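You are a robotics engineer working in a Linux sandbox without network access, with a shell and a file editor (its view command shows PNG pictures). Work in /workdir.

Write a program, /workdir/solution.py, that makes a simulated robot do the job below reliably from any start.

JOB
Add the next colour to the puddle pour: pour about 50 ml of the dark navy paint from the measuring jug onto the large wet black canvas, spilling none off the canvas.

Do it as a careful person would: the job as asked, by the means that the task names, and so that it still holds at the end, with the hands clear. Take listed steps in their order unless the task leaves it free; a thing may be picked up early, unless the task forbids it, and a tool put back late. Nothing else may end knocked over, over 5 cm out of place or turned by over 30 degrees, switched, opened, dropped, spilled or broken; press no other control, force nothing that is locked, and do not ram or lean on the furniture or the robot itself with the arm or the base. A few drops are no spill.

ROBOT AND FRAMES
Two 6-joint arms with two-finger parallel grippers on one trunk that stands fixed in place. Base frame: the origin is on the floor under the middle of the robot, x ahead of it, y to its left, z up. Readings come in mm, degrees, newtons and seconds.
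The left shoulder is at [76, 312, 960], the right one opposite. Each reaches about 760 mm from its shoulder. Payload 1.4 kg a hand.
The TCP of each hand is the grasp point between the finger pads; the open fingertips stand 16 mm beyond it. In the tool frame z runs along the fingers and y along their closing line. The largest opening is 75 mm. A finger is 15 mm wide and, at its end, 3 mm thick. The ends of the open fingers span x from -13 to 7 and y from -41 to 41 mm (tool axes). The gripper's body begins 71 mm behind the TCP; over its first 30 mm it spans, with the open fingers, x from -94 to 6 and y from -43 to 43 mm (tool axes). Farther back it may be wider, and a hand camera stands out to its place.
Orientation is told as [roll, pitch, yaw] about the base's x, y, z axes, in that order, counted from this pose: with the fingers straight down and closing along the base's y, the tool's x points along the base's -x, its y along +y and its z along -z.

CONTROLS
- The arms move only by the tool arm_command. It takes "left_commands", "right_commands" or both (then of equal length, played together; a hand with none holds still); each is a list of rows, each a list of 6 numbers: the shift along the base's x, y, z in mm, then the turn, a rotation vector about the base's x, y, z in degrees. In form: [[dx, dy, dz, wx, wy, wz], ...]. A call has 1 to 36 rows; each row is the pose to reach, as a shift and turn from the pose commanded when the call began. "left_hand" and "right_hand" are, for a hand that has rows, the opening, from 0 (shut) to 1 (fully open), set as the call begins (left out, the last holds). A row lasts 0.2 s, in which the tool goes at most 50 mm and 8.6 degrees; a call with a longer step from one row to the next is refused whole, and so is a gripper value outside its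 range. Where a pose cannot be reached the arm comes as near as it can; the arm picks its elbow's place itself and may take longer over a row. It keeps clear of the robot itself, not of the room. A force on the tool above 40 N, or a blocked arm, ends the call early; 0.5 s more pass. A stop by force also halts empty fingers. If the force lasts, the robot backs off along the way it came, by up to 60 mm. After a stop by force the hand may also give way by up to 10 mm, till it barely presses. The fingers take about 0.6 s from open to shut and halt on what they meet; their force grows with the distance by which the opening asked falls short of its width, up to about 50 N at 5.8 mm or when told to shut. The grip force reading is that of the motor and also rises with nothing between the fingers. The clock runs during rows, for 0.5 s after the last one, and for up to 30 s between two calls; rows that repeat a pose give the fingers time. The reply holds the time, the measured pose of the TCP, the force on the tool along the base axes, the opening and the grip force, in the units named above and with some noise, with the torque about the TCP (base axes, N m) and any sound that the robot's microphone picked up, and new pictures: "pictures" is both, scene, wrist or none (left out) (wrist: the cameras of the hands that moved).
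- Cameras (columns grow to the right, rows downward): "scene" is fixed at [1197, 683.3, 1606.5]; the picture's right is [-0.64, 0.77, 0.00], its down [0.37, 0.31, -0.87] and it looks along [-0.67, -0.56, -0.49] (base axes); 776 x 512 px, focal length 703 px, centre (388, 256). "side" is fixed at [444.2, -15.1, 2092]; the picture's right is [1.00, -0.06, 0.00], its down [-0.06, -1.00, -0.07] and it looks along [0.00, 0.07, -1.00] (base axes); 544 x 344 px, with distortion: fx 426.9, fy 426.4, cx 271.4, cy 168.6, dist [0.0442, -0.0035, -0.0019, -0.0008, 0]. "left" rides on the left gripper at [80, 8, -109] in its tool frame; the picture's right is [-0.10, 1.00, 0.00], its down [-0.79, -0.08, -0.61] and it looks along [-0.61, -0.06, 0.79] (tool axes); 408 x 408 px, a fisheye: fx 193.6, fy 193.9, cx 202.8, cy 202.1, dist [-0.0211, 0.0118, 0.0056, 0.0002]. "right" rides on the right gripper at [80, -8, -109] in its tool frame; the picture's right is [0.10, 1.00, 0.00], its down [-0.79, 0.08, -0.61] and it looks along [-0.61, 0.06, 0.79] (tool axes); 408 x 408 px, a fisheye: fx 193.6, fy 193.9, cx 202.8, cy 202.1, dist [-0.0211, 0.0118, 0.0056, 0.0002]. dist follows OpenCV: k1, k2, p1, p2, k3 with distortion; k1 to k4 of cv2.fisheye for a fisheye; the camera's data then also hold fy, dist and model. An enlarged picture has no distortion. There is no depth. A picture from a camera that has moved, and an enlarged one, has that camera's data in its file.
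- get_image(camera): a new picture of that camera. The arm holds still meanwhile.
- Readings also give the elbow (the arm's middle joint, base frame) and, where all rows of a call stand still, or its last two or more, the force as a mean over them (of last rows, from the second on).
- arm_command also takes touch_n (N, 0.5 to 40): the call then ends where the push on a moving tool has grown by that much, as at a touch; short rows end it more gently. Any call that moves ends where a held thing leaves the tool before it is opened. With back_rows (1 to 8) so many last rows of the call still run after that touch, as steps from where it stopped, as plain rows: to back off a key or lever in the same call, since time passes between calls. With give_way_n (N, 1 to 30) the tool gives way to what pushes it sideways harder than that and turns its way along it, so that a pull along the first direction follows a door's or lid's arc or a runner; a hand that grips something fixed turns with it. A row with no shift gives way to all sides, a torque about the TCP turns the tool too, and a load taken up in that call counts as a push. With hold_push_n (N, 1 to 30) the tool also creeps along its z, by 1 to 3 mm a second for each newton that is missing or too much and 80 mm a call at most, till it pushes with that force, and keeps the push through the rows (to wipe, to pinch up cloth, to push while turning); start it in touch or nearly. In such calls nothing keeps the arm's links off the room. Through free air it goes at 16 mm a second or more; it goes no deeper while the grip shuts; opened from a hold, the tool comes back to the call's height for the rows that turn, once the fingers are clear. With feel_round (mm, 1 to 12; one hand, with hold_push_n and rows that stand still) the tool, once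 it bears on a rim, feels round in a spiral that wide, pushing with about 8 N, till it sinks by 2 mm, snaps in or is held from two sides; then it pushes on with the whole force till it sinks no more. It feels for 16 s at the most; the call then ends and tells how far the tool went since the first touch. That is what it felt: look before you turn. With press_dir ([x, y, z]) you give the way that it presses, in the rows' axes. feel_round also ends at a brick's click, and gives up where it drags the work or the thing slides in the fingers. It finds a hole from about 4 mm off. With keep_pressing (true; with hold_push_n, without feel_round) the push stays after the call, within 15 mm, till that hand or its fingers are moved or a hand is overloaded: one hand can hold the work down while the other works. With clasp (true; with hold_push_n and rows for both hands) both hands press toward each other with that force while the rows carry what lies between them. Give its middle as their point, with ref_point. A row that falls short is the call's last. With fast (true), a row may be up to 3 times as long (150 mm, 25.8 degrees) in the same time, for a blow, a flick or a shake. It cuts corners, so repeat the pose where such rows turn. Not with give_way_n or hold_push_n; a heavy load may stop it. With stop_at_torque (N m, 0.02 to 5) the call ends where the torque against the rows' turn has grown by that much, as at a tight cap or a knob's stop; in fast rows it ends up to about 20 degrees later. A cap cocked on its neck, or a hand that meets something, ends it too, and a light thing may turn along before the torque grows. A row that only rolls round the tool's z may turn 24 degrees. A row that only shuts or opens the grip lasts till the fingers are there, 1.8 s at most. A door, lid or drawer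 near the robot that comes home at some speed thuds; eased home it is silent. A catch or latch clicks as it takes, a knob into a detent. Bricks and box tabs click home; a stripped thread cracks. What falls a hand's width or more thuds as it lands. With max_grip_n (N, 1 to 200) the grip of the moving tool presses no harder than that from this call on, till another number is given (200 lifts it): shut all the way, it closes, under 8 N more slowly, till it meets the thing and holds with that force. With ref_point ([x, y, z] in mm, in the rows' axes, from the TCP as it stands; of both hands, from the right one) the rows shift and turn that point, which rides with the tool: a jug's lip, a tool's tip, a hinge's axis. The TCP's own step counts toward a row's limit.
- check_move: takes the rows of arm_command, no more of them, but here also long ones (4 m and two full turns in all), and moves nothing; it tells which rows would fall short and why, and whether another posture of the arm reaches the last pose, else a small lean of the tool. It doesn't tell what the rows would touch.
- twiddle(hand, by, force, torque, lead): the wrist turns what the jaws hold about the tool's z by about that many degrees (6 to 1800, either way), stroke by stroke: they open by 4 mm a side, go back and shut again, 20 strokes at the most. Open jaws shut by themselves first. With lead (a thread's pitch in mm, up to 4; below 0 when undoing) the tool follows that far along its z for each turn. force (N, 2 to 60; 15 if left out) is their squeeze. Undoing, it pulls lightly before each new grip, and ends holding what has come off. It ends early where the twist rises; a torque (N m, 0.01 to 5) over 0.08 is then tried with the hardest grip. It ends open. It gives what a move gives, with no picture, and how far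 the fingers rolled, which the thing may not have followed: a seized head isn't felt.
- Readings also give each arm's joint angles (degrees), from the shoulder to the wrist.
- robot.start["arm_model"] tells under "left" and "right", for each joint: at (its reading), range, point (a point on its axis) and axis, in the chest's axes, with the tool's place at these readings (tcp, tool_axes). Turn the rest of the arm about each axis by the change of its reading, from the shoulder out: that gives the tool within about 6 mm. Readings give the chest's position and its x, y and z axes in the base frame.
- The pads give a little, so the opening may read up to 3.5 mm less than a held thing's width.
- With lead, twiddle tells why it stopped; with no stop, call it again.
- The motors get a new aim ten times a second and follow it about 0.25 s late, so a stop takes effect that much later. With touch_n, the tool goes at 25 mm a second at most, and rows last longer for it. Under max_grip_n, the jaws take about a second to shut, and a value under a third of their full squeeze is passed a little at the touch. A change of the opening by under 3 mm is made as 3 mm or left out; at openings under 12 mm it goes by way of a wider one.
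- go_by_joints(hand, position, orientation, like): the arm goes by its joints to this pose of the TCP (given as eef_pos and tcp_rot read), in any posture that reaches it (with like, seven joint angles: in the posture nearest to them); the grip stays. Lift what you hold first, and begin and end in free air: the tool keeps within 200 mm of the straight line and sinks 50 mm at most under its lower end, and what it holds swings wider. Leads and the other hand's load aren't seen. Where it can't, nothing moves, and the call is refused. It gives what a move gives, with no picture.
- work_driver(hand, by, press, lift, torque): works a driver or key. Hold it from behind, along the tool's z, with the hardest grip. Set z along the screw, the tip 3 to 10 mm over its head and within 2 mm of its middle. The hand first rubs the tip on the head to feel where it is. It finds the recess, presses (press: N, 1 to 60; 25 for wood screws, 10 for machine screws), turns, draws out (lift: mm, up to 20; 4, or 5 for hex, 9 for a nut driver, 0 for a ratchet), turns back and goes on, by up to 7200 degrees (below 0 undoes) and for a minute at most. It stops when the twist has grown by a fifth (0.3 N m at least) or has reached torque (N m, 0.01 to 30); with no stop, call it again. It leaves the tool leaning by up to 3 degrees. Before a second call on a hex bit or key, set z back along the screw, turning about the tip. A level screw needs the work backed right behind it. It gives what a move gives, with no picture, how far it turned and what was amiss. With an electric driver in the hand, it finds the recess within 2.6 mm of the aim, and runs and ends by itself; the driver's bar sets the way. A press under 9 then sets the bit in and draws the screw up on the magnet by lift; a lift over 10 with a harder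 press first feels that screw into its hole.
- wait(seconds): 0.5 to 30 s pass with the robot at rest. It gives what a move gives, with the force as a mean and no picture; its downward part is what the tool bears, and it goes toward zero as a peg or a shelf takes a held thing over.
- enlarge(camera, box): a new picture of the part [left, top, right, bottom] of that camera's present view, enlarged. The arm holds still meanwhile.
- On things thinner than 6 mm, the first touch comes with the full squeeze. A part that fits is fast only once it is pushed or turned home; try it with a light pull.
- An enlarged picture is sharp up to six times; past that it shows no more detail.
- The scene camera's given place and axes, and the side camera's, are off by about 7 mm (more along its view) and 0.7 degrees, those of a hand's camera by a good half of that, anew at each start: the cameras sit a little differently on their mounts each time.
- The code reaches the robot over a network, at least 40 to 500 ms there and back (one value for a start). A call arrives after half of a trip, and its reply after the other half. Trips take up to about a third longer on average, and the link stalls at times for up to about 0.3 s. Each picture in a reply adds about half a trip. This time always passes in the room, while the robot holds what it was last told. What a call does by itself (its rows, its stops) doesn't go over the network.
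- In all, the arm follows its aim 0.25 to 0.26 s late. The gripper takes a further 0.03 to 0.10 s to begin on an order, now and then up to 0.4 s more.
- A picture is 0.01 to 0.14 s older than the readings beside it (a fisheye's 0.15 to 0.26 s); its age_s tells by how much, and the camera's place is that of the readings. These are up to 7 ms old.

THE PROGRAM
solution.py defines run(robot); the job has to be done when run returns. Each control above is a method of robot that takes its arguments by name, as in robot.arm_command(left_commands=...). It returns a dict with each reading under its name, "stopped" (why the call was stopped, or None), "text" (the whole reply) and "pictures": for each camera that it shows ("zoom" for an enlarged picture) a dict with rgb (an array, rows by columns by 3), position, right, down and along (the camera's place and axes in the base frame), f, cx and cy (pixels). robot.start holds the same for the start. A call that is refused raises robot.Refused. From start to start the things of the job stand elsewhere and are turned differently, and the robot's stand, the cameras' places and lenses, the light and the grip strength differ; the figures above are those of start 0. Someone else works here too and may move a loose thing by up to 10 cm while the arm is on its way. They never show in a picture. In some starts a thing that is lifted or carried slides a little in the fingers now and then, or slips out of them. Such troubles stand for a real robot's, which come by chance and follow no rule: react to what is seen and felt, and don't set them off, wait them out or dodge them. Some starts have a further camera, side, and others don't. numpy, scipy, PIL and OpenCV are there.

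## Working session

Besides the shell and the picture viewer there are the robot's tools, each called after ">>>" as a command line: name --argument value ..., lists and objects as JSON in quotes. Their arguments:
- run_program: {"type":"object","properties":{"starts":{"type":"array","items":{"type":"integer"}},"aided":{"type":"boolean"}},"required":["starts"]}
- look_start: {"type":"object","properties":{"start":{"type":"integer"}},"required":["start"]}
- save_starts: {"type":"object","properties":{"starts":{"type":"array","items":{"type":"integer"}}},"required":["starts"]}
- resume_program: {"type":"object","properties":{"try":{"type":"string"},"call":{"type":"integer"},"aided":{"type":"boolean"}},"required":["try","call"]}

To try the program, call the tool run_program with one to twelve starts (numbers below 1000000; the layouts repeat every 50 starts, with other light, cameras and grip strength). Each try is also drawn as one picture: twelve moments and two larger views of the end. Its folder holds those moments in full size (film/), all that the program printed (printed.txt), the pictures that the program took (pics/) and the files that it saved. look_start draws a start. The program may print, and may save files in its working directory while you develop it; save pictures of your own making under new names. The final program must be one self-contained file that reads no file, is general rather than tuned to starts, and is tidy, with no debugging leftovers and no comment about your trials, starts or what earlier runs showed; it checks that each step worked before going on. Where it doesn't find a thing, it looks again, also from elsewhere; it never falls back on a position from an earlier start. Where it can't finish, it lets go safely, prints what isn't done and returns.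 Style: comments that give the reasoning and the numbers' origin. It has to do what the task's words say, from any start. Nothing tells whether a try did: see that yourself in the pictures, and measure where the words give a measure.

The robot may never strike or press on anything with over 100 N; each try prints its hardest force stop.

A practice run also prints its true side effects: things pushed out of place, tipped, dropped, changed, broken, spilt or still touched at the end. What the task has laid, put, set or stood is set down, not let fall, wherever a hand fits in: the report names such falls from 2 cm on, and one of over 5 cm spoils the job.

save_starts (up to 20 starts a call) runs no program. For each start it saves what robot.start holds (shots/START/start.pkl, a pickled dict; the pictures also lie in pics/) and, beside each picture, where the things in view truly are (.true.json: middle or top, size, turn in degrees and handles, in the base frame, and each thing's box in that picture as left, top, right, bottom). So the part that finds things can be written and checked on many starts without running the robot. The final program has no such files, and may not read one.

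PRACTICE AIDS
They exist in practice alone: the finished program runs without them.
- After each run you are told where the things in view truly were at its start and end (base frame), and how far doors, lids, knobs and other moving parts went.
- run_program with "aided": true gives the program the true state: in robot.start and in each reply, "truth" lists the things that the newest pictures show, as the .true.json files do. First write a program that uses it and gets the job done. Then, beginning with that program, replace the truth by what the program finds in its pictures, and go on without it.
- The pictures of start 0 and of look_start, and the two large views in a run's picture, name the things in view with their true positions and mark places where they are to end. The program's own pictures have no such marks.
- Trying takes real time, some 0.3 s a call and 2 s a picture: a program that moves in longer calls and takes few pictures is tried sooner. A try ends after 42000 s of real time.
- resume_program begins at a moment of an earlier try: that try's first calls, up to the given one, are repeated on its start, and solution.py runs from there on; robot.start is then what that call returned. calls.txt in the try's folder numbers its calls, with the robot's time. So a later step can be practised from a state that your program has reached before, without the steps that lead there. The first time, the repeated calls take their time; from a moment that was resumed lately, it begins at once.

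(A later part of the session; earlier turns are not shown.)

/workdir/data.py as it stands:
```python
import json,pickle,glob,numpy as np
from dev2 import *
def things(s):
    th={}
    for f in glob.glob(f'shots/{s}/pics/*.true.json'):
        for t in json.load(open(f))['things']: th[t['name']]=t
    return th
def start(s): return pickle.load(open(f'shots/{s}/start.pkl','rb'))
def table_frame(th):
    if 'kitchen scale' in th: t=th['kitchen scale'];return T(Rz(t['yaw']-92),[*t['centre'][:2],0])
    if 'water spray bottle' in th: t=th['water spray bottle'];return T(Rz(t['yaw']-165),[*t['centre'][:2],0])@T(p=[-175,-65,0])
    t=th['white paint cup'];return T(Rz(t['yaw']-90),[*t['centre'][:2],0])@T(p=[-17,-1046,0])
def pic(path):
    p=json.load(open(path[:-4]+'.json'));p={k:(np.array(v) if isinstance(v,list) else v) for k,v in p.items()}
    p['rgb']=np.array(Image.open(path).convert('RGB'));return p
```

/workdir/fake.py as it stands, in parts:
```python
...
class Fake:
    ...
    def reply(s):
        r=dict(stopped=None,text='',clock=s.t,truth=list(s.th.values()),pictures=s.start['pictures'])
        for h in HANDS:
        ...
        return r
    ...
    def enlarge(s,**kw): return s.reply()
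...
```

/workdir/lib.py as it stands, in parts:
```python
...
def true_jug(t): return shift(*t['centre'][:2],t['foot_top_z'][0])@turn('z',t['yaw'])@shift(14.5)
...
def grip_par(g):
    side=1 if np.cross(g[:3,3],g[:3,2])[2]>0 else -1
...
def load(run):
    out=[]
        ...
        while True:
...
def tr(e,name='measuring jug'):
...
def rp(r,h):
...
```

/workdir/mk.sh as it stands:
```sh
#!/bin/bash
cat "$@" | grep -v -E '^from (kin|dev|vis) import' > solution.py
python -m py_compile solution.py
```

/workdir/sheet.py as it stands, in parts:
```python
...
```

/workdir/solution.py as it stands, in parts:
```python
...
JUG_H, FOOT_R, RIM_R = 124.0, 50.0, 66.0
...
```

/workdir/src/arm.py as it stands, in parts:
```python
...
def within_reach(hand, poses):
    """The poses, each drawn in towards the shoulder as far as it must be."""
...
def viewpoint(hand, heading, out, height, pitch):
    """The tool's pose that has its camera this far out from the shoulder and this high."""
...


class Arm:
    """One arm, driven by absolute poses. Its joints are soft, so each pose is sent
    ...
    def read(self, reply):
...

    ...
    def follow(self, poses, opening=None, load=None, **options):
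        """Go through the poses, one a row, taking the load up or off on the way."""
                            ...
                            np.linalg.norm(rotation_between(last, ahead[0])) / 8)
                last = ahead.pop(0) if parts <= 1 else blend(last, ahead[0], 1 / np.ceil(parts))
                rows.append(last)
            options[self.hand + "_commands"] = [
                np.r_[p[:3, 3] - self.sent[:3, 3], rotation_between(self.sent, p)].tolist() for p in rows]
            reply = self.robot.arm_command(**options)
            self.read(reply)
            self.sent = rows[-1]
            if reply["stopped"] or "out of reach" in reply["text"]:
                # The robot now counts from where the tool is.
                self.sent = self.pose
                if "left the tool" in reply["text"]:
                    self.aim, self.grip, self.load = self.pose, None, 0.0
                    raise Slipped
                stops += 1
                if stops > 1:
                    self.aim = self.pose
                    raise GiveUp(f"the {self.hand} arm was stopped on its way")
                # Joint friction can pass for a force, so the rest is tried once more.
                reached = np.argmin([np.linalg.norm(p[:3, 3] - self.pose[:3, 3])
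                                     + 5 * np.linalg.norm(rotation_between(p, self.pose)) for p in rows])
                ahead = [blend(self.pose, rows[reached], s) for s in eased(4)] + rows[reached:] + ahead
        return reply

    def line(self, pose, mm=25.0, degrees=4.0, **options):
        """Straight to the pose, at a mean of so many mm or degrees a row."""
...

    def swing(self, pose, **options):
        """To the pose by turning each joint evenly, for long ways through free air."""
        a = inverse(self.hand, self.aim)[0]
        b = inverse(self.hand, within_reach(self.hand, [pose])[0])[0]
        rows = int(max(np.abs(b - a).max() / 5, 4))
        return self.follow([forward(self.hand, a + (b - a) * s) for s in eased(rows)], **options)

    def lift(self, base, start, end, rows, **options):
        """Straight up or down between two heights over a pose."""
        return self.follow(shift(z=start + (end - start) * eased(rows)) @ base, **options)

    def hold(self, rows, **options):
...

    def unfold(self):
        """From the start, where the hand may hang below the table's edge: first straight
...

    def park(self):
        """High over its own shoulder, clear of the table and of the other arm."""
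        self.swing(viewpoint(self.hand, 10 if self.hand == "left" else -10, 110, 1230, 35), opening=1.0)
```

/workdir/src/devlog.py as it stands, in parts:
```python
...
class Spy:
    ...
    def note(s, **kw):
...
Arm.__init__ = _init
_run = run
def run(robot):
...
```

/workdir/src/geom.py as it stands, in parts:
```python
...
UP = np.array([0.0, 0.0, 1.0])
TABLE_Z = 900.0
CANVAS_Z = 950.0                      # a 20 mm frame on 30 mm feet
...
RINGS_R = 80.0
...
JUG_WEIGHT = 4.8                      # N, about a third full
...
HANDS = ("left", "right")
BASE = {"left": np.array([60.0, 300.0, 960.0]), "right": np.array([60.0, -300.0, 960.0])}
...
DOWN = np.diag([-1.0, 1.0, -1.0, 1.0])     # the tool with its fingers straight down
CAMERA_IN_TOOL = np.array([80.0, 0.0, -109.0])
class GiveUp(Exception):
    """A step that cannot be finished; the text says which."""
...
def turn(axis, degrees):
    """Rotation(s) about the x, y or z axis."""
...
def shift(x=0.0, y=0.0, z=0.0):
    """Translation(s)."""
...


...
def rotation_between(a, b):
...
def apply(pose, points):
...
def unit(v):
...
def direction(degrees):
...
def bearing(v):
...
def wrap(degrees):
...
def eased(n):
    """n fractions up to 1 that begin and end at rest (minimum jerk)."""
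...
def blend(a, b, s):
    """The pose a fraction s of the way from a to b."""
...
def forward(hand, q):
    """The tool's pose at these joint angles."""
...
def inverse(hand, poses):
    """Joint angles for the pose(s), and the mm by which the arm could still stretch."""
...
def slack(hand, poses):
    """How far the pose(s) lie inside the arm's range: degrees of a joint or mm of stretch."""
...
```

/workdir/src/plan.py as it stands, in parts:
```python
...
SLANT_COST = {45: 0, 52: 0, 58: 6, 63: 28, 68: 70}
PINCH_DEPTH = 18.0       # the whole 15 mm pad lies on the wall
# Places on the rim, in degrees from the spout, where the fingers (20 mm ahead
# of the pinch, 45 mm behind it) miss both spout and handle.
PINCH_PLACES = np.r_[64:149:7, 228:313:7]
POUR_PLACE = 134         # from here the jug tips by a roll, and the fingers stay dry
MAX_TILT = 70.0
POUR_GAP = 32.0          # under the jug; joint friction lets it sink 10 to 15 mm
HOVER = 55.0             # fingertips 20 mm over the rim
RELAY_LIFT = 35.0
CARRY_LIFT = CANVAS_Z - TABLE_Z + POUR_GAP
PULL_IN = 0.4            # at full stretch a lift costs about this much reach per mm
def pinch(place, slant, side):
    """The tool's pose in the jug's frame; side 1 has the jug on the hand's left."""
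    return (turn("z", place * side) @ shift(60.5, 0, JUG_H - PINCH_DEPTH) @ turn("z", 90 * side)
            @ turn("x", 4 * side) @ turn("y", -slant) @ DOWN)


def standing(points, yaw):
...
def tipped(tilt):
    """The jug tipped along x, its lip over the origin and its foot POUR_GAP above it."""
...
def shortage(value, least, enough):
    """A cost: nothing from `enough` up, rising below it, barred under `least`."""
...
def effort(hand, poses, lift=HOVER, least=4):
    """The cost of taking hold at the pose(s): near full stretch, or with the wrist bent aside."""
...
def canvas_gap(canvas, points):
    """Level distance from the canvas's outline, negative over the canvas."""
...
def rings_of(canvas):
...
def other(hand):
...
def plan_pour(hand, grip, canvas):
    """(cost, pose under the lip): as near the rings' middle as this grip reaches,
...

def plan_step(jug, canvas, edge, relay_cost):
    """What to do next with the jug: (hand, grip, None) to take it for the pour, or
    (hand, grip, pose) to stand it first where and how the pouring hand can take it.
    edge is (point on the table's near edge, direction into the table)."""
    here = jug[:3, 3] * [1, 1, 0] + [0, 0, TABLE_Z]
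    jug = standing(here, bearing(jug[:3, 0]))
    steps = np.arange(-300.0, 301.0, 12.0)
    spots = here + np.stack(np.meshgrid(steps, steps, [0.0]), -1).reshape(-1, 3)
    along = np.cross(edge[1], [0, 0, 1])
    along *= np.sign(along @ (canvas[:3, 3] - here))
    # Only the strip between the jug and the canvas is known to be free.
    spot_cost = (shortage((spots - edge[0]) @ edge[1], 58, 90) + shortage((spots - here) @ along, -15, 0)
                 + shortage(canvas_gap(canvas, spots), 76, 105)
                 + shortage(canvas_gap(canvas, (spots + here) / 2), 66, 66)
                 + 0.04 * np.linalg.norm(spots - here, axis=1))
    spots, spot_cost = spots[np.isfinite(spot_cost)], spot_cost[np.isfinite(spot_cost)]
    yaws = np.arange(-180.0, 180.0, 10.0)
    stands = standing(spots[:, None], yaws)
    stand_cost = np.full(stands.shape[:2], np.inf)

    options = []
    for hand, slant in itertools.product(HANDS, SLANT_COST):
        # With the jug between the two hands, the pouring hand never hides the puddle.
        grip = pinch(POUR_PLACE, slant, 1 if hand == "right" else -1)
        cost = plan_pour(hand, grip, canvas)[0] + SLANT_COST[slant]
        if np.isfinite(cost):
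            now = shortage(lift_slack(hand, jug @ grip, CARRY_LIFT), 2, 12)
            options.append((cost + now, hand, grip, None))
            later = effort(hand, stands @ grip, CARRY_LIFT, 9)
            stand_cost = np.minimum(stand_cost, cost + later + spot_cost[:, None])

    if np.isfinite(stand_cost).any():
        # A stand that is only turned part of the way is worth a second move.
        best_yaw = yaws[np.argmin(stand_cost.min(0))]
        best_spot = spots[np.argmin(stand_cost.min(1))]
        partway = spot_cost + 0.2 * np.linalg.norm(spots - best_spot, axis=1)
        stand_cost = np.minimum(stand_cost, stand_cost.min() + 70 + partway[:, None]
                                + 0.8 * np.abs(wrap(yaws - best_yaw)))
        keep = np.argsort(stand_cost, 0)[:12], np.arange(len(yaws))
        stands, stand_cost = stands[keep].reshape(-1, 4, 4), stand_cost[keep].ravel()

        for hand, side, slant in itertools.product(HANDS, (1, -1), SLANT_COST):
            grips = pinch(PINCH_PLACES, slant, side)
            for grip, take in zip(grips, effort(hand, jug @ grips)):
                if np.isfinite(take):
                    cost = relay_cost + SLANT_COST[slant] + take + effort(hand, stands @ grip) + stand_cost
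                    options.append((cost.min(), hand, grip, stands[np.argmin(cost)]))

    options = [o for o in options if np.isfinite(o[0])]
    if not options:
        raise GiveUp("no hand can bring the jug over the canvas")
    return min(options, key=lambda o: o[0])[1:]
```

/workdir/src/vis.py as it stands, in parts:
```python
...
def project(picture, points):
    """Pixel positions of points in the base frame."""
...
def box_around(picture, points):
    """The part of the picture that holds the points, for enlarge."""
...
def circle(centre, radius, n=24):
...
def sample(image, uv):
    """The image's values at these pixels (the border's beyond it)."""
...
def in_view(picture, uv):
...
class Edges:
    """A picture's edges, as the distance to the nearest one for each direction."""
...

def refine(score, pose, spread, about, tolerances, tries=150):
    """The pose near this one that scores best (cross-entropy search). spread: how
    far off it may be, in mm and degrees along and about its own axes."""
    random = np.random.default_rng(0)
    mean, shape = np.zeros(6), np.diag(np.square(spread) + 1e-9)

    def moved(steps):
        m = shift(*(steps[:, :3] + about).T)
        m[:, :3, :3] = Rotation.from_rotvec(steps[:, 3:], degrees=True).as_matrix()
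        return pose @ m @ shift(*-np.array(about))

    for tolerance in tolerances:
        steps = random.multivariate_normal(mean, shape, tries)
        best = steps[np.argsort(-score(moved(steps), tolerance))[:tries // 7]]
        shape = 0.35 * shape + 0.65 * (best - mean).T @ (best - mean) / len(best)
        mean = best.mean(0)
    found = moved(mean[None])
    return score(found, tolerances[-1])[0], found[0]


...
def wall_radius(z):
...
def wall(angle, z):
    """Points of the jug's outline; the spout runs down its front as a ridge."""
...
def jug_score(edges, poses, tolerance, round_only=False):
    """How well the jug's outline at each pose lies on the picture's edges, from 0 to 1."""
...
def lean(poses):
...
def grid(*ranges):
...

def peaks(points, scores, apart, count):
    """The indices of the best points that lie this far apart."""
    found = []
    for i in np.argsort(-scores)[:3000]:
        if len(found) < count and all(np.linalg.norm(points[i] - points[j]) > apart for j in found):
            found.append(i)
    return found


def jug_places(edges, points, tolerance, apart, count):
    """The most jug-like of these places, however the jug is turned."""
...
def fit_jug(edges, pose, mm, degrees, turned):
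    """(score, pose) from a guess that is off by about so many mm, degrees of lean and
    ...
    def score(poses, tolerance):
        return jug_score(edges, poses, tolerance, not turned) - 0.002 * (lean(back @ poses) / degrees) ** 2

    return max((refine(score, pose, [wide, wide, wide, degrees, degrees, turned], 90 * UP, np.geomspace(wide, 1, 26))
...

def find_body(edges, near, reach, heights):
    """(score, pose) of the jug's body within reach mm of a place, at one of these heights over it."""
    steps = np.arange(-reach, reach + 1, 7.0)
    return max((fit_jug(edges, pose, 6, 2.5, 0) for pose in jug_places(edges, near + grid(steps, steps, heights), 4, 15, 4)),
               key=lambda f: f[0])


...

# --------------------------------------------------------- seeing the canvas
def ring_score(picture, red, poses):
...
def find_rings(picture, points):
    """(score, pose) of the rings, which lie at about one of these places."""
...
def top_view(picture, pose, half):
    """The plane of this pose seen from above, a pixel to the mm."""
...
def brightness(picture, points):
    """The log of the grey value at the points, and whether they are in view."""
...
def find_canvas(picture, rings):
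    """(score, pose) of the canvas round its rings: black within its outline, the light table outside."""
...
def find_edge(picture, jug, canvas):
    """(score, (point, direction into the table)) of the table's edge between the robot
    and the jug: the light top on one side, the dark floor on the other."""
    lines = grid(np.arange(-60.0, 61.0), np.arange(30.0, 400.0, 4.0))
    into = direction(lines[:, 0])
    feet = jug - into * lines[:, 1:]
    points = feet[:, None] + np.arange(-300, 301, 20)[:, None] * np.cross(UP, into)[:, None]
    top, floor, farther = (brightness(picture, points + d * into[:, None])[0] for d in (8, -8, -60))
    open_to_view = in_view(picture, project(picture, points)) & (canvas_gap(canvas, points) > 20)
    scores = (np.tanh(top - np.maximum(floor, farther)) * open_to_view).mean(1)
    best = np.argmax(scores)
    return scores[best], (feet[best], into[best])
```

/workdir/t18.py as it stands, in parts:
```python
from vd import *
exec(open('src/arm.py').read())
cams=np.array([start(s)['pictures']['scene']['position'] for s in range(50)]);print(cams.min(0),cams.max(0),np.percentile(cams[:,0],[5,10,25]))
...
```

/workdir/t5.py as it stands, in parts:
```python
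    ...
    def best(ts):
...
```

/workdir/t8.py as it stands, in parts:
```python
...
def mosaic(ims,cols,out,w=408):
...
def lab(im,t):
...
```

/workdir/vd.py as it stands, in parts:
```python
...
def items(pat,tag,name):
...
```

```bash
cd /workdir
cat > t7.py <<'E'
from lib import *
D={}
for run in sorted(glob.glob('runs/017*')):
    L=load(run[5:])
    for i,e in enumerate(L):
        if e.get('tag')=='shut' and e['name']=='arm_command' and tr(e):
            h='right';b=[x for x in L[:i] if tr(x)][-1]
            J0=true_jug(tr(b));J1=true_jug(tr(e));A=e['arms'][h]['aim'];P=rp(e['r'],h)
            g=np.linalg.inv(J0)@shift(z=3)@A;pl,sl,sd=grip_par(g)
            fw=unit(A[:3,2]*[1,1,0]);lat=np.cross([0,0,1],fw)*sd;dd=J1[:3,3]-J0[:3,3];n=L[i+1];Pn=rp(n['r'],h);An=n['arms'][h]['aim']
            if n['r']['stopped']: continue
            u=next(x for x in L[i:] if x['tag']=='up');d2=true_jug(tr(u))[:3,3]-J0[:3,3];rb=rotation_between(An,Pn);Pd=rp(L[i-1]['r'],h)
            D.setdefault((sl,int(round(124-g[2,3]))),[]).append([sd*wrap(bearing(J1[:3,0])-bearing(J0[:3,0])),dd@fw,dd@lat,tr(e)['tilt'],d2@fw,d2@lat,(Pd-A)[:3,3]@fw,(Pd-A)[2,3],(Pn-An)[2,3],rb@fw*sd,rb@lat,tr(n)['foot_top_z'][0]-900-(Pn-P)[2,3]])
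print('dyaw fw lat tilt | after fw lat | down err fw z | lift err z roll pitch | foot-rise')
for k in sorted(D): print(k,len(D[k]),np.mean(D[k],0),np.std(D[k],0))
E
python t7.py
```

```text
dyaw fw lat tilt | after fw lat | down err fw z | lift err z roll pitch | foot-rise
(45, 18) 10 [-0.5  0.9 -0.2  0.9  2.9 -6.   0.3 -2.5 -5.  -0.1  0.1 -4.7] [3.1 3.  1.3 0.9 2.6 1.9 0.6 1.5 2.  0.3 0.7 2.9]
(45, 30) 10 [ 2.2 -2.6  0.2  1.3  1.9 -4.8 -0.   0.2 -6.  -0.  -0.  -3.2] [2.6 2.8 1.6 0.9 3.3 2.4 0.4 1.8 1.9 0.2 0.8 1.5]
(52, 28) 11 [ 4.7 -4.1  0.7  1.5  6.9 -6.2  0.1  3.4 -5.2  0.   0.1 -4.7] [2.3 2.1 1.7 0.8 3.3 2.5 1.1 2.9 2.8 0.2 0.7 2.3]
(58, 12) 11 [-0.4  0.8  1.1  0.7 10.4 -5.9 -0.4  3.3 -5.1  0.2 -0.1 -8.2] [2.6 2.8 1.5 0.7 4.3 3.  0.4 3.5 4.1 0.4 0.8 3.4]
(58, 18) 12 [ 1.8 -1.4 -0.3  1.8  9.4 -6.1  0.1  2.8 -6.2 -0.2  0.2 -5.7] [2.4 2.5 1.5 1.2 4.1 1.7 0.7 4.5 2.2 0.4 0.8 3. ]
(58, 25) 11 [ 5.2 -4.3  0.8  2.2 10.  -6.6 -0.2  3.8 -5.8  0.   0.1 -5.1] [2.3 1.8 2.6 1.4 4.9 3.1 0.6 3.6 2.2 0.4 0.7 2.9]
(65, 19) 12 [ 6.3 -5.   1.9  2.   9.1 -5.6  0.1  4.2 -7.8  0.1 -0.  -7.5] [2.7 1.8 2.7 1.2 3.4 2.2 0.7 2.4 2.1 0.4 1.  4.6]
```

```bash
cd /workdir; cat >> vd.py <<'E'
def unwrap_inside(p,J,zs,half=40):
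    eye=apply(np.linalg.inv(J),np.array(p['position']));a=bearing(eye)+180+np.linspace(-half,half,81)
    pts=(wall_radius(zs)-2)[:,None,None]*direction(a)+zs[:,None,None]*UP
    t=(JUG_H-pts[...,2])/(eye[2]-pts[...,2]);x=pts+(eye-pts)*t[...,None];vis=np.hypot(x[...,0],x[...,1])<61
    return sample(p['rgb'].astype('f4'),project(p,apply(J,pts))),vis
E
cat > t19.py <<'E'
from vd import *
print(things(0)['measuring jug'])
ims=[];zs=np.arange(80,25,-.25)
for n,p,J in items('016*','B','enlarge'):
    E=Edges(p);st=np.arange(-35,36,5.);P=shift(*grid(st,st,st).T)@J;sc=jug_score(E,P,4)
    s,F=max((fit_jug(E,P[i],5,2.5,4) for i in peaks(P[:,:3,3],sc,14,2)),key=lambda f:f[0])
    u,vis=unwrap_inside(p,F,zs);u=np.uint8(np.clip(u*2.5,0,255)*vis[...,None]);u[::40,:6]=255;ims.append(lab(cv2.resize(u,(120,220)),n))
mosaic(ims,13,'v/a.png',120)
E
python t19.py
```

```text
{'name': 'measuring jug', 'centre': [507.0, -144.0, 962.0], 'size': [162.0, 133.0, 124.0], 'yaw': 2.0, 'tilt': 0, 'foot_top_z': [900.0, 1024.0], 'handles': [[431.0, -146.0, 972.0]], 'box': [-7, 230, 50, 295]}
```

View /workdir/v/a.png

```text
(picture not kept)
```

```bash
cd /workdir
python - <<'E'
import numpy as np
x,y,z=np.meshgrid(np.arange(-66,66.,1),np.arange(-66,66.,1),np.arange(3,124.,1)+.5);m=np.hypot(x,y)<50+14.5*z/124;x,z=x[m],z[m]
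print({h:int((z<h).sum()/1000) for h in(30,35,40,45,48,55,60)})
for lip in(64.5,75.5): print({t:int(((z-124)*np.cos(np.radians(t))-(x-lip)*np.sin(np.radians(t))<0).sum()/1000) for t in range(36,76,4)})
E
```

```text
{30: 228, 35: 274, 40: 320, 45: 368, 48: 397, 55: 466, 60: 516}
{36: 718, 40: 645, 44: 567, 48: 481, 52: 395, 56: 317, 60: 245, 64: 182, 68: 127, 72: 80}
{36: 631, 40: 547, 44: 457, 48: 365, 52: 281, 56: 208, 60: 144, 64: 92, 68: 49, 72: 19}
```

```bash
cd /workdir; python - <<'E'
s=open('src/plan.py').read()
s=s.replace('''PINCH_DEPTH = 18.0       # the whole 15 mm pad lies on the wall
''','')
s=s.replace('''    return (turn("z", place * side) @ shift(60.5, 0, JUG_H - PINCH_DEPTH) @ turn("z", 90 * side)
            @ turn("x", 4 * side) @ turn("y", -slant) @ DOWN)''','''    # As deep as the gripper's body, 71 mm behind the pads, lets the fingers go. They bear on
    # the wall from their tips back to the rim, so the pads lie 8 mm ahead of the tangent point.
    depth = min(25, 71 * np.cos(np.radians(slant)) - 10)
    return (turn("z", place * side) @ shift(60, 0, JUG_H - depth) @ turn("z", 90 * side) @ shift(8)
            @ turn("x", 6 * side) @ turn("y", -slant) @ DOWN)''')
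s=s.replace("HOVER = 55.0             # fingertips 20 mm over the rim\nRELAY_LIFT = 35.0\nCARRY_LIFT = CANVAS_Z - TABLE_Z + POUR_GAP","HOVER = 58.0             # fingertips some 20 mm over the rim\nSAG = 10.0               # what joint friction and the pads' give take off a lift\nRELAY_LIFT = 22.0 + SAG\nCARRY_LIFT = CANVAS_Z - TABLE_Z + POUR_GAP + SAG")
# plan_step: grips by (place, slant, side), a margin, and the handle's clearance
s=s.replace('''def plan_step(jug, canvas, edge, relay_cost):
    """What to do next with the jug: (hand, grip, None) to take it for the pour, or
    (hand, grip, pose) to stand it first where and how the pouring hand can take it.
    edge is (point on the table's near edge, direction into the table)."""
    here = jug[:3, 3] * [1, 1, 0] + [0, 0, TABLE_Z]
    jug = standing(here, bearing(jug[:3, 0]))
''','''def plan_step(jug, canvas, edge, relay_cost, margin):
    """What to do next with the jug: (hand, (place, slant, side), None) to take it for the pour,
    or with a pose at the end, to stand it first where and how the pouring hand can take it.
    edge is (point on the table's near edge, direction into the table), margin spare reach."""
    here = jug[:3, 3]
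''')
s=s.replace('''    stand_cost = np.full(stands.shape[:2], np.inf)
''','''    stand_cost = np.full(stands.shape[:2], np.inf)
    # The handle hangs lower than the canvas's top.
    handle_cost = shortage(canvas_gap(canvas, (stands @ shift(-96))[..., :3, 3]), 15, 35)
''')
s=s.replace('''        grip = pinch(POUR_PLACE, slant, 1 if hand == "right" else -1)
''','''        how = POUR_PLACE, slant, 1 if hand == "right" else -1
        grip = pinch(*how)
''')
s=s.replace('''CARRY_LIFT), 2, 12)
            options.append((cost + now, hand, grip, None))''','''CARRY_LIFT) - margin, 2, 12)
            options.append((cost + now, hand, how, None))''')
s=s.replace("cost + later + spot_cost[:, None])","cost + later + spot_cost[:, None] + handle_cost)")
s=s.replace("stand_cost.min() + 70 + partway[:, None]\n","stand_cost.min() + 70 + partway[:, None] + handle_cost\n")
s=s.replace('''            for grip, take in zip(grips, effort(hand, jug @ grips)):''','''            for place, grip, take in zip(PINCH_PLACES, grips, effort(hand, jug @ grips, least=4 + margin)):''')
s=s.replace("options.append((cost.min(), hand, grip, stands[np.argmin(cost)]))","options.append((cost.min(), hand, (place, slant, side), stands[np.argmin(cost)]))")
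open('src/plan.py','w').write(s)

s=open('src/arm.py').read()
s=s.replace('''            if reply["stopped"] or "out of reach" in reply["text"]:
                # The robot now counts from where the tool is.
                self.sent = self.pose
                if "left the tool" in reply["text"]:
                    self.aim, self.grip, self.load = self.pose, None, 0.0
                    raise Slipped
                stops += 1
''','''            stopped = reply["stopped"] or "out of reach" in reply["text"]
            if stopped:
                self.sent = self.pose      # the robot now counts from where the tool is
            if self.grip is not None and (self.width < 1.5 or "left the tool" in reply["text"]):
                self.aim, self.grip, self.load = self.pose, None, 0.0
                raise Slipped
            if stopped:
                stops += 1
''')
a=s.index('    def swing(');b=s.index('    def lift(')
s=s[:a]+'''    def swing(self, *poses, **options):
        """Through the poses by turning each joint evenly, for long ways through free air."""
        q = inverse(self.hand, within_reach(self.hand, [self.aim, *poses]))[0]
        return self.follow([forward(self.hand, a + (b - a) * s) for a, b in zip(q, q[1:])
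                            for s in eased(int(max(np.abs(b - a).max() / 6, 3)))], **options)

'''+s[b:]
a=s.index('    def park(')
s=s[:a]+'''    def folded(self, heading):
        return viewpoint(self.hand, heading, 30, 1140, 45)

    def reach_out(self, pose, **options):
        """Turn while still folded and only then stretch, so as not to sweep over the table."""
        return self.swing(self.folded(inverse(self.hand, pose)[0][0]), pose, **options)

    def park(self):
        """Folded over its own shoulder, where it hides nothing from the scene camera."""
        self.swing(self.folded(inverse(self.hand, self.aim)[0][0]),
                   self.folded(20 if self.hand == "left" else -20), opening=1.0)


'''
open('src/arm.py','w').write(s)

s=open('src/vis.py').read()
s=s.replace("np.arange(-300, 301, 20)[:, None]","np.arange(-600, 601, 25)[:, None]")
s=s.replace('''    top, floor, farther = (brightness(picture, points + d * into[:, None])[0] for d in (8, -8, -60))''','''    bands = np.array([brightness(picture, points + d * into[:, None])[0] for d in (8, 50, -8, -60)])''')
s=s.replace("np.tanh(top - np.maximum(floor, farther))","np.tanh(bands[:2].min(0) - bands[2:].max(0)).clip(0)")
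s=s.replace('''def peaks(''','''def across_view(picture, point, reach):
    """A grid of places round a point, at right angles to the line of sight."""
    sight = unit(point - picture["position"])
    side = unit(np.cross(sight, UP))
    steps = np.arange(-reach, reach + 1, 5.0)
    return point + grid(steps, steps) @ np.array([side, np.cross(sight, side)])


def peaks(''')
open('src/vis.py','w').write(s)
E
cat > src/pour.py <<'E'
# ------------------------------------------------------- measuring the paint
WANTED = 50.0            # ml
PUDDLE_DEPTH = 4.0


class Puddle:
    """The poured paint, seen as the dark disc that covers the light rings."""

    def __init__(self, picture, rings):
        self.rings = rings
        steps = np.arange(-90.0, 91.0)
        points = grid(steps, steps).reshape(181, 181, 2)
        before = self.red(picture)
        inside = np.linalg.norm(points, axis=-1) < RINGS_R + 3
        self.black = np.median(before[~inside])
        self.light = inside & (before - self.black > 0.45 * (np.percentile(before[inside], 85) - self.black))
        self.points, self.before = points[self.light], before[self.light] - self.black
        self.disc = None

    def red(self, picture):
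        return top_view(picture, self.rings, 90)[..., 0]

    def ml(self, picture):
        covered = self.red(picture)[self.light] - self.black < 0.45 * self.before
        if covered.sum() < 40:
            return 0.0
        if self.disc is None:
            self.disc = np.r_[np.median(self.points[covered], 0), np.sqrt(covered.sum() / 2.0)]
        last = self.disc

        def misfit(disc):
            within = 0.5 + 0.5 * np.tanh((disc[2] - np.linalg.norm(self.points - disc[:2], axis=1)) / 4)
            return np.r_[within - covered, 0.3 * (disc - last)[:2]]

        self.disc = least_squares(misfit, last, max_nfev=25).x
        return np.pi * self.disc[2] ** 2 * PUDDLE_DEPTH / 1000


E
cat > src/main.py <<'E'
# ------------------------------------------------------------------- the job
class Job:
    def __init__(self, robot):
        self.robot = robot
        self.arms = {hand: Arm(robot, hand) for hand in HANDS}
        self.jug = self.canvas = self.edge = None
        self.correction = np.zeros(3)     # from the scene camera's places to the arms'
        self.poured = 0.0

    def zoom(self, camera, picture, points):
        return self.robot.enlarge(camera=camera, box=box_around(picture, points))["pictures"]["zoom"]

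    # -------- looking
    def views(self):
        """(camera, picture) of the table: the scene camera twice, then each hand's from above."""
        for _ in range(2):
            yield "scene", self.robot.get_image(camera="scene")["pictures"]["scene"]
        for heading, hand in itertools.product((15, -35), HANDS):
            arm = self.arms[hand]
            pose = viewpoint(hand, heading if hand == "right" else -heading, 170, 1290, 55)
            picture = arm.reach_out(pose, pictures="wrist")["pictures"][hand]
            try:
                yield hand, picture
            finally:
                arm.park()

    def see_jug(self, camera, picture, table):
        for guess in jug_places(Edges(picture), table, 4, 80, 3):
            at = guess[:3, 3]
            edges = Edges(self.zoom(camera, picture, [circle(at, 80), circle(at + JUG_H * UP, 115)]))
            sight = unit(at - picture["position"])
            places = across_view(picture, at, 10) + np.arange(-90, 91, 15)[:, None, None] * sight
            score, jug, lead = find_jug(edges, places.reshape(-1, 3))
            if score > 0.62 and lead > 0.025:
                return jug

    def see_canvas(self, camera, picture, table):
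        score, rings = find_rings(picture, table + (CANVAS_Z - TABLE_Z) * UP)
        if score > 0.65:
            close = self.zoom(camera, picture, circle(rings[:3, 3], 130))
            score, rings = find_rings(close, across_view(picture, rings[:3, 3], 10))
            lead, canvas = find_canvas(picture, rings[:3, 3])
            if score > 0.7 and lead > 0.05:
                return canvas

    def survey(self):
        """Find the jug, the canvas and the table's edge, looking on till all are seen."""
        jug = canvas = None
        for camera, picture in self.views():
            table = grid(np.arange(100, 1100, 6.0), np.arange(-1000, 1000, 6.0), [TABLE_Z])
            table = table[in_view(picture, project(picture, table + 50 * UP))]
            if jug is None:
                jug = self.see_jug(camera, picture, table)
            # Once paint covers the rings, the canvas is taken to lie where it did.
            if canvas is None and not self.poured:
                canvas = self.see_canvas(camera, picture, table)
                if canvas is not None:
                    self.canvas = self.level(canvas, CANVAS_Z)
            if jug is not None and canvas is not None and self.edge is None:
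                score, edge = find_edge(picture, jug[:3, 3], canvas)
                if score > 0.15:
                    self.edge = edge
            if jug is not None and self.edge and (self.poured or canvas is not None):
                self.jug = self.level(jug, CANVAS_Z if canvas_gap(self.canvas, jug[:3, 3]) < 0 else TABLE_Z)
                return
        raise GiveUp("no upright jug is to be seen" if jug is None else "the canvas or the table's edge is not to be seen")

    def level(self, pose, height):
        return standing(np.r_[(pose[:3, 3] + self.correction)[:2], height], bearing(pose[:3, 0]))

    # -------- handling the jug
    def take(self, arm, place, slant, side):
        """Pinch the jug's wall. Returns the shift from the true places to this arm's readings."""
        grip = pinch(place, slant, side)
        # The readings are off by up to 25 mm and 6 degrees, so the hand aims by its own camera:
        # from 70 mm over the rim, which then shows as an open ellipse.
        rise = JUG_H + 70 - apply(grip, CAMERA_IN_TOOL)[2]
        look = self.jug @ shift(*(max(rise, 95) * UP - 35 * unit(grip[:3, 2] * [1, 1, 0]))) @ grip
        arm.reach_out(look, opening=0.5)
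        score, seen = refind_jug(arm.robot.get_image(camera=arm.hand)["pictures"][arm.hand], self.jug)
        if score < 0.5:
            raise Slipped
        held_at = grip[:3, 3]
        offset = apply(seen, held_at) - apply(self.jug, held_at)
        grips = [pinch(place, s, side) for s in range(slant, 71)]
        grips = [g for g in grips if slack(arm.hand, seen @ g) > 4]
        if not grips:
            self.correction += offset * [1, 1, 0]
            self.margin += 5
            raise Slipped
        goal = seen @ grips[0]
        arm.line(shift(z=HOVER) @ goal, mm=10)
        arm.lift(goal, HOVER, -2, 8)
        # Friction leaves the arm a few mm short of its aim.
        short = goal[:3, 3] - arm.pose[:3, 3]
        if np.linalg.norm(short) > 3:
            arm.line(shift(*short.clip(-10, 10)) @ arm.aim)
        if arm.pose[2, 3] - goal[2, 3] < 10:
            arm.hold(5, opening=0.0)
        # The 3 mm wall, being curved, keeps the jaws 4 to 13 mm apart.
        if not 3 < arm.width < 16:
            raise Slipped
        upright = shift(*offset) @ self.jug
        arm.grip = np.linalg.inv(upright) @ goal
        return offset

    def lift(self, arm, height):
        """Raise the jug, and make sure that it has come up."""
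        start = arm.pose[2, 3]
        base = shift(z=start - arm.aim[2, 3]) @ arm.aim
        arm.lift(base, arm.aim[2, 3] - start, height, 8 + int(height / 15), load=JUG_WEIGHT)
        short = start + height - arm.pose[2, 3]
        if short > 8:
            arm.lift(base, height, height + min(short, 25) - 4, 5)
        if start + height - arm.pose[2, 3] > 22:
            raise GiveUp("the jug does not come up")

    def carry(self, arm, to):
        """Move the jug on a straight line, gently, since paint slops."""
        start = arm.aim @ np.linalg.inv(arm.grip)
        rows = 10 + max(np.linalg.norm(to[:3, 3] - start[:3, 3]) / 25, np.linalg.norm(rotation_between(start, to)) / 6)
        arm.follow([blend(start, to, s) @ arm.grip for s in eased(int(min(rows, 36)))])

    def put(self, arm, stand):
        """Set the jug down: let the table take its weight, then open by degrees."""
        goal = shift(z=-4) @ stand @ arm.grip
        arm.follow([blend(arm.aim, goal, s) for s in eased(8 + int(abs(arm.aim[2, 3] - goal[2, 3]) / 12))])
        arm.hold(6, load=-1.0)
        arm.aim, arm.grip, arm.load = arm.pose, None, 0.0
        arm.hold(2, opening=(arm.width + 4) / 75)
        self.withdraw(arm)

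    def withdraw(self, arm):
        arm.hold(2, opening=0.45)
        arm.lift(arm.aim, 0, np.clip(1110 - arm.aim[2, 3], 50, 100), 7)
        arm.park()

    # -------- pouring
    def watch(self, arm):
        """Point this arm's camera at the rings. Returns a function that gives the ml lying there."""
        rings = rings_of(self.canvas)
        away = np.linalg.norm((rings - BASE[arm.hand])[:2])
        out = np.clip(away - 430, 100, 310)
        pose = viewpoint(arm.hand, bearing(rings - BASE[arm.hand]), out, 1300,
                         np.degrees(np.arctan2(1300 - CANVAS_Z, away - out)) + 5)
        arm.reach_out(pose)
        picture = arm.hold(3, pictures="wrist")["pictures"][arm.hand]
        close = self.zoom(arm.hand, picture, across_view(picture, rings, 190))
        score, seen = find_rings(close, across_view(picture, rings, 130))
        area = circle(seen[:3, 3], 150)
        close = self.zoom(arm.hand, picture, area)
        score, seen = find_rings(close, across_view(picture, seen[:3, 3], 10))
        if score < 0.7:
            raise GiveUp("the rings are not to be seen")
        puddle = Puddle(close, seen)
        return lambda: puddle.ml(self.zoom(arm.hand, picture, area))

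    def pour(self, arm, spot):
        tilt = 0.0

        def tip(to, rows):
            nonlocal tilt
            arm.follow([spot @ tipped(tilt + (to - tilt) * s) @ arm.grip for s in eased(rows)])
            tilt = to

        measure = self.watch(self.arms[other(arm.hand)])
        tip(38, 24)
        ml = 0.0
        while ml < 36 and tilt < MAX_TILT:
            last, ml = ml, measure()
            if ml - last < 0.3:
                tip(tilt + (1.0 if not ml else 0.5), 2)
        tip(tilt - 9, 5)
        for _ in range(4):
            self.poured = measure()
            arm.hold(3)
        tip(0, 36)
        self.poured = measure()
        self.arms[other(arm.hand)].park()

    def do(self):
        for arm in self.arms.values():
            arm.unfold()
        relays, self.margin, home = 0, 0, None
        for _ in range(10):
            self.survey()
            on_canvas = self.jug[2, 3] > TABLE_Z
            if self.poured and not on_canvas:
                return
            if not on_canvas:
                edge = self.edge[0] + self.correction, self.edge[1]
                hand, how, stand = plan_step(self.jug, self.canvas, edge, 40 + 30 * relays, self.margin)
                home = self.jug
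            arm = self.arms[hand]
            try:
                offset = shift(*self.take(arm, *how))
                if stand is not None:
                    self.lift(arm, RELAY_LIFT)
                    self.carry(arm, shift(z=RELAY_LIFT) @ offset @ stand)
                    self.put(arm, offset @ stand)
                    relays += 1
                    continue
                self.lift(arm, CARRY_LIFT + TABLE_Z - self.jug[2, 3])
                if not self.poured:
                    spot = plan_pour(hand, arm.grip, offset @ self.canvas)[1]
                    self.carry(arm, within_reach(hand, [spot @ tipped(0) @ arm.grip])[0] @ np.linalg.inv(arm.grip))
                    self.pour(arm, spot)
                above = shift(z=CARRY_LIFT) @ offset @ home
                self.carry(arm, within_reach(hand, [above @ arm.grip])[0] @ np.linalg.inv(arm.grip))
                self.put(arm, offset @ home)
            except Slipped:
                self.withdraw(arm)
        raise GiveUp("the jug could not be handled")


def run(robot):
    job = Job(robot)
    try:
        job.do()
        print(f"poured about {job.poured:.0f} ml")
    except GiveUp as why:
        print("not done:", why)
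E
python - <<'E'
s=open('/workdir/src/vis.py').read()
a=s.index('def find_body(');b=s.index('# --------------------------------------------------------- seeing the canvas')
s=s[:a]+'''def find_jug(edges, places):
    """(score, pose, lead) of the jug at about one of these places. The lead is by how
    much the spout's direction beats any other."""
    body = best(fit_jug(edges, pose, 6, 2.5, 0) for pose in jug_places(edges, places, 4, 15, 4))[1]
    yaws = np.arange(0.0, 360.0, 3.0)
    scores = jug_score(edges, body @ turn("z", yaws), 2)
    fits = [fit_jug(edges, body @ turn("z", yaws[i]), 3, 2, 4) for i in peaks(direction(yaws), scores, 0.6, 5)]
    score, pose = best(fits)
    return score, pose, score - max((s for s, p in fits if p[:3, 0] @ pose[:3, 0] < 0.9), default=0)


def refind_jug(picture, expected):
    """(score, pose) of the jug close to where, and turned as, it is expected."""
    edges, steps = Edges(picture), np.arange(-45.0, 46.0, 5.0)
    poses = shift(*grid(steps, steps, steps[2:-2]).T) @ expected
    scores = jug_score(edges, poses, 4)
    return best(fit_jug(edges, poses[i], 5, 2.5, 4) for i in peaks(poses[:, :3, 3], scores, 14, 5))


'''+s[b:]
s=s.replace('''def refine(''','''def best(fits):
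    return max(fits, key=lambda fit: fit[0])


def refine(''')
s=s.replace('''        best = steps[np.argsort(-score(moved(steps), tolerance))[:tries // 7]]
        shape = 0.35 * shape + 0.65 * (best - mean).T @ (best - mean) / len(best)
        mean = best.mean(0)''','''        top = steps[np.argsort(-score(moved(steps), tolerance))[:tries // 7]]
        shape = 0.35 * shape + 0.65 * (top - mean).T @ (top - mean) / len(top)
        mean = top.mean(0)''')
s=s.replace('''    best = np.argmax(scores)
    return scores[best], (feet[best], into[best])''','''    return scores.max(), (feet[scores.argmax()], into[scores.argmax()])''')
s=s.replace('''        return jug_score(edges, poses, tolerance, not turned) - 0.002 * (lean(back @ poses) / degrees) ** 2
''','''        change = back @ poses
        strain = (lean(change) / degrees) ** 2 + (bearing(change[:, :3, 0]) / 8) ** 2
        return jug_score(edges, poses, tolerance, not turned) - 0.002 * strain
''')
open('/workdir/src/vis.py','w').write(s)
s=open('/workdir/src/devlog.py').read()
s=s[:s.index('_run = run')]+'''_spy = None
def _logged(name):
    f = globals()[name]
    def g(*a, **k):
        t = _tm.process_time(); r = f(*a, **k); _spy.note(fn=name, out=r, cpu=_tm.process_time() - t); return r
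    globals()[name] = g
for _n in ('find_jug', 'refind_jug', 'find_rings', 'find_canvas', 'find_edge', 'plan_step'): _logged(_n)
_ml = Puddle.ml
def _ml2(self, p):
    t = _tm.process_time(); r = _ml(self, p); _spy.note(fn='ml', out=r, disc=self.disc, cpu=_tm.process_time() - t); return r
Puddle.ml = _ml2
def _level(job, tag):
    J = job.jug[:3, 3]; a = min(job.arms.values(), key=lambda a: np.linalg.norm(J - BASE[a.hand])); d = J - BASE[a.hand]
    _spy.tag = 'x'; p = a.reach_out(viewpoint(a.hand, bearing(d), max(60, np.hypot(*d[:2]) - 150), 1150, 45), pictures='wrist')['pictures'][a.hand]
    _spy.tag = tag
    for m in (0, 6): job.zoom(a.hand, p, [circle(J, 50 + m), circle(J + JUG_H * UP, 90 + m)])
    _spy.tag = 'x'; a.park(); _spy.tag = ''
_survey = Job.survey
def _survey2(self):
    first = self.jug is None; _survey(self)
    if first: _level(self, 'L0')
    elif self.poured:
        _level(self, 'L1'); _spy.tag = 'end'
        for c in ('scene', 'side'):
            if c in _spy.start['pictures']: self.zoom(c, _spy.start['pictures'][c], circle(rings_of(self.canvas), 200))
        _spy.tag = ''
Job.survey = _survey2
_pour = Job.pour
def _pour2(self, arm, spot):
    _spy.note(fn='pour', spot=spot, canvas=self.canvas, grip=arm.grip); _spy.tag = 'held'
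    J = (arm.pose @ np.linalg.inv(arm.grip))[:3, 3]; self.zoom('scene', _spy.start['pictures']['scene'], [circle(J, 100), circle(J + JUG_H * UP, 130)]); _spy.tag = ''
    return _pour(self, arm, spot)
Job.pour = _pour2
_run = run
def run(robot):
    global _spy
    _spy = Spy(robot); _run(_spy)
'''
open('/workdir/src/devlog.py','w').write(s)
E
echo './mk.sh src/geom.py src/plan.py src/arm.py src/vis.py src/pour.py src/main.py "$@"' > build.sh; chmod +x build.sh; ./build.sh src/devlog.py; cat fake.py
```

```text
# kinematic dry run of solution.py with a stand-in robot
import sys,os,numpy as np,data
src=open('solution.py').read();os.makedirs('/tmp/fk',exist_ok=True)
ns={};exec(compile(src,'solution.py','exec'),ns);globals().update({k:v for k,v in ns.items() if k[:2]!='__'})
class Fake:
    class Refused(Exception): pass
    def __init__(s,n):
        s.start=data.start(n);s.th=data.things(n)
        s.th.setdefault('kitchen scale',dict(name='kitchen scale',centre=[800,100,909],yaw=137)) if n in(7,21) else 0
        s.start['truth']=list(s.th.values());s.P={h:data.read_pose(s.start,h) for h in HANDS};s.w={h:75 for h in HANDS};s.t=0;s.rel=None;s.low=1e9
    def reply(s):
        r=dict(stopped=None,text='',clock=s.t,truth=list(s.th.values()),pictures=s.start['pictures'])
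        for h in HANDS:
            r[h+'_eef_pos']=s.P[h][:3,3];r[h+'_tcp_rot']=Rotation.from_matrix((s.P[h]@DOWN)[:3,:3]).as_euler('xyz',degrees=True);r[h+'_gripper_width']=s.w[h]
        return r
    def arm_command(s,**kw):
        for h in HANDS:
            if h+'_commands' in kw:
                rows=np.array(kw[h+'_commands']);P0=s.P[h];s.t+=.2*len(rows)+.7;last=P0
                for r in rows:
                    P=shift(*r[:3])@spin(r[3:],P0[:3,3])@P0
                    assert np.linalg.norm(P[:3,3]-last[:3,3])<50 and np.linalg.norm(rotation_between(P,last))<8.6
                    assert slack(h,P)>-2,(slack(h,P),inverse(h,P));last=P
                s.P[h]=P;t=s.th['measuring jug']
                if kw.get(h+'_hand')==0: s.rel=np.linalg.inv(P)@shift(*t['centre'])@turn('z',t['yaw']);s.w[h]=7
                elif s.w[h]==7:
                    M=P@s.rel;t['centre']=list(M[:3,3]);t['yaw']=bearing(M[:3,0])
                    if h+'_hand' in kw: s.w[h]=75*kw[h+'_hand']
        return s.reply()
    def enlarge(s,**kw): return s.reply()
    get_image=wait=enlarge
F=[Fake(int(n)) for n in sys.argv[1:]];os.chdir('/tmp/fk')
for f in F: run(f);print('time',f.t)
```

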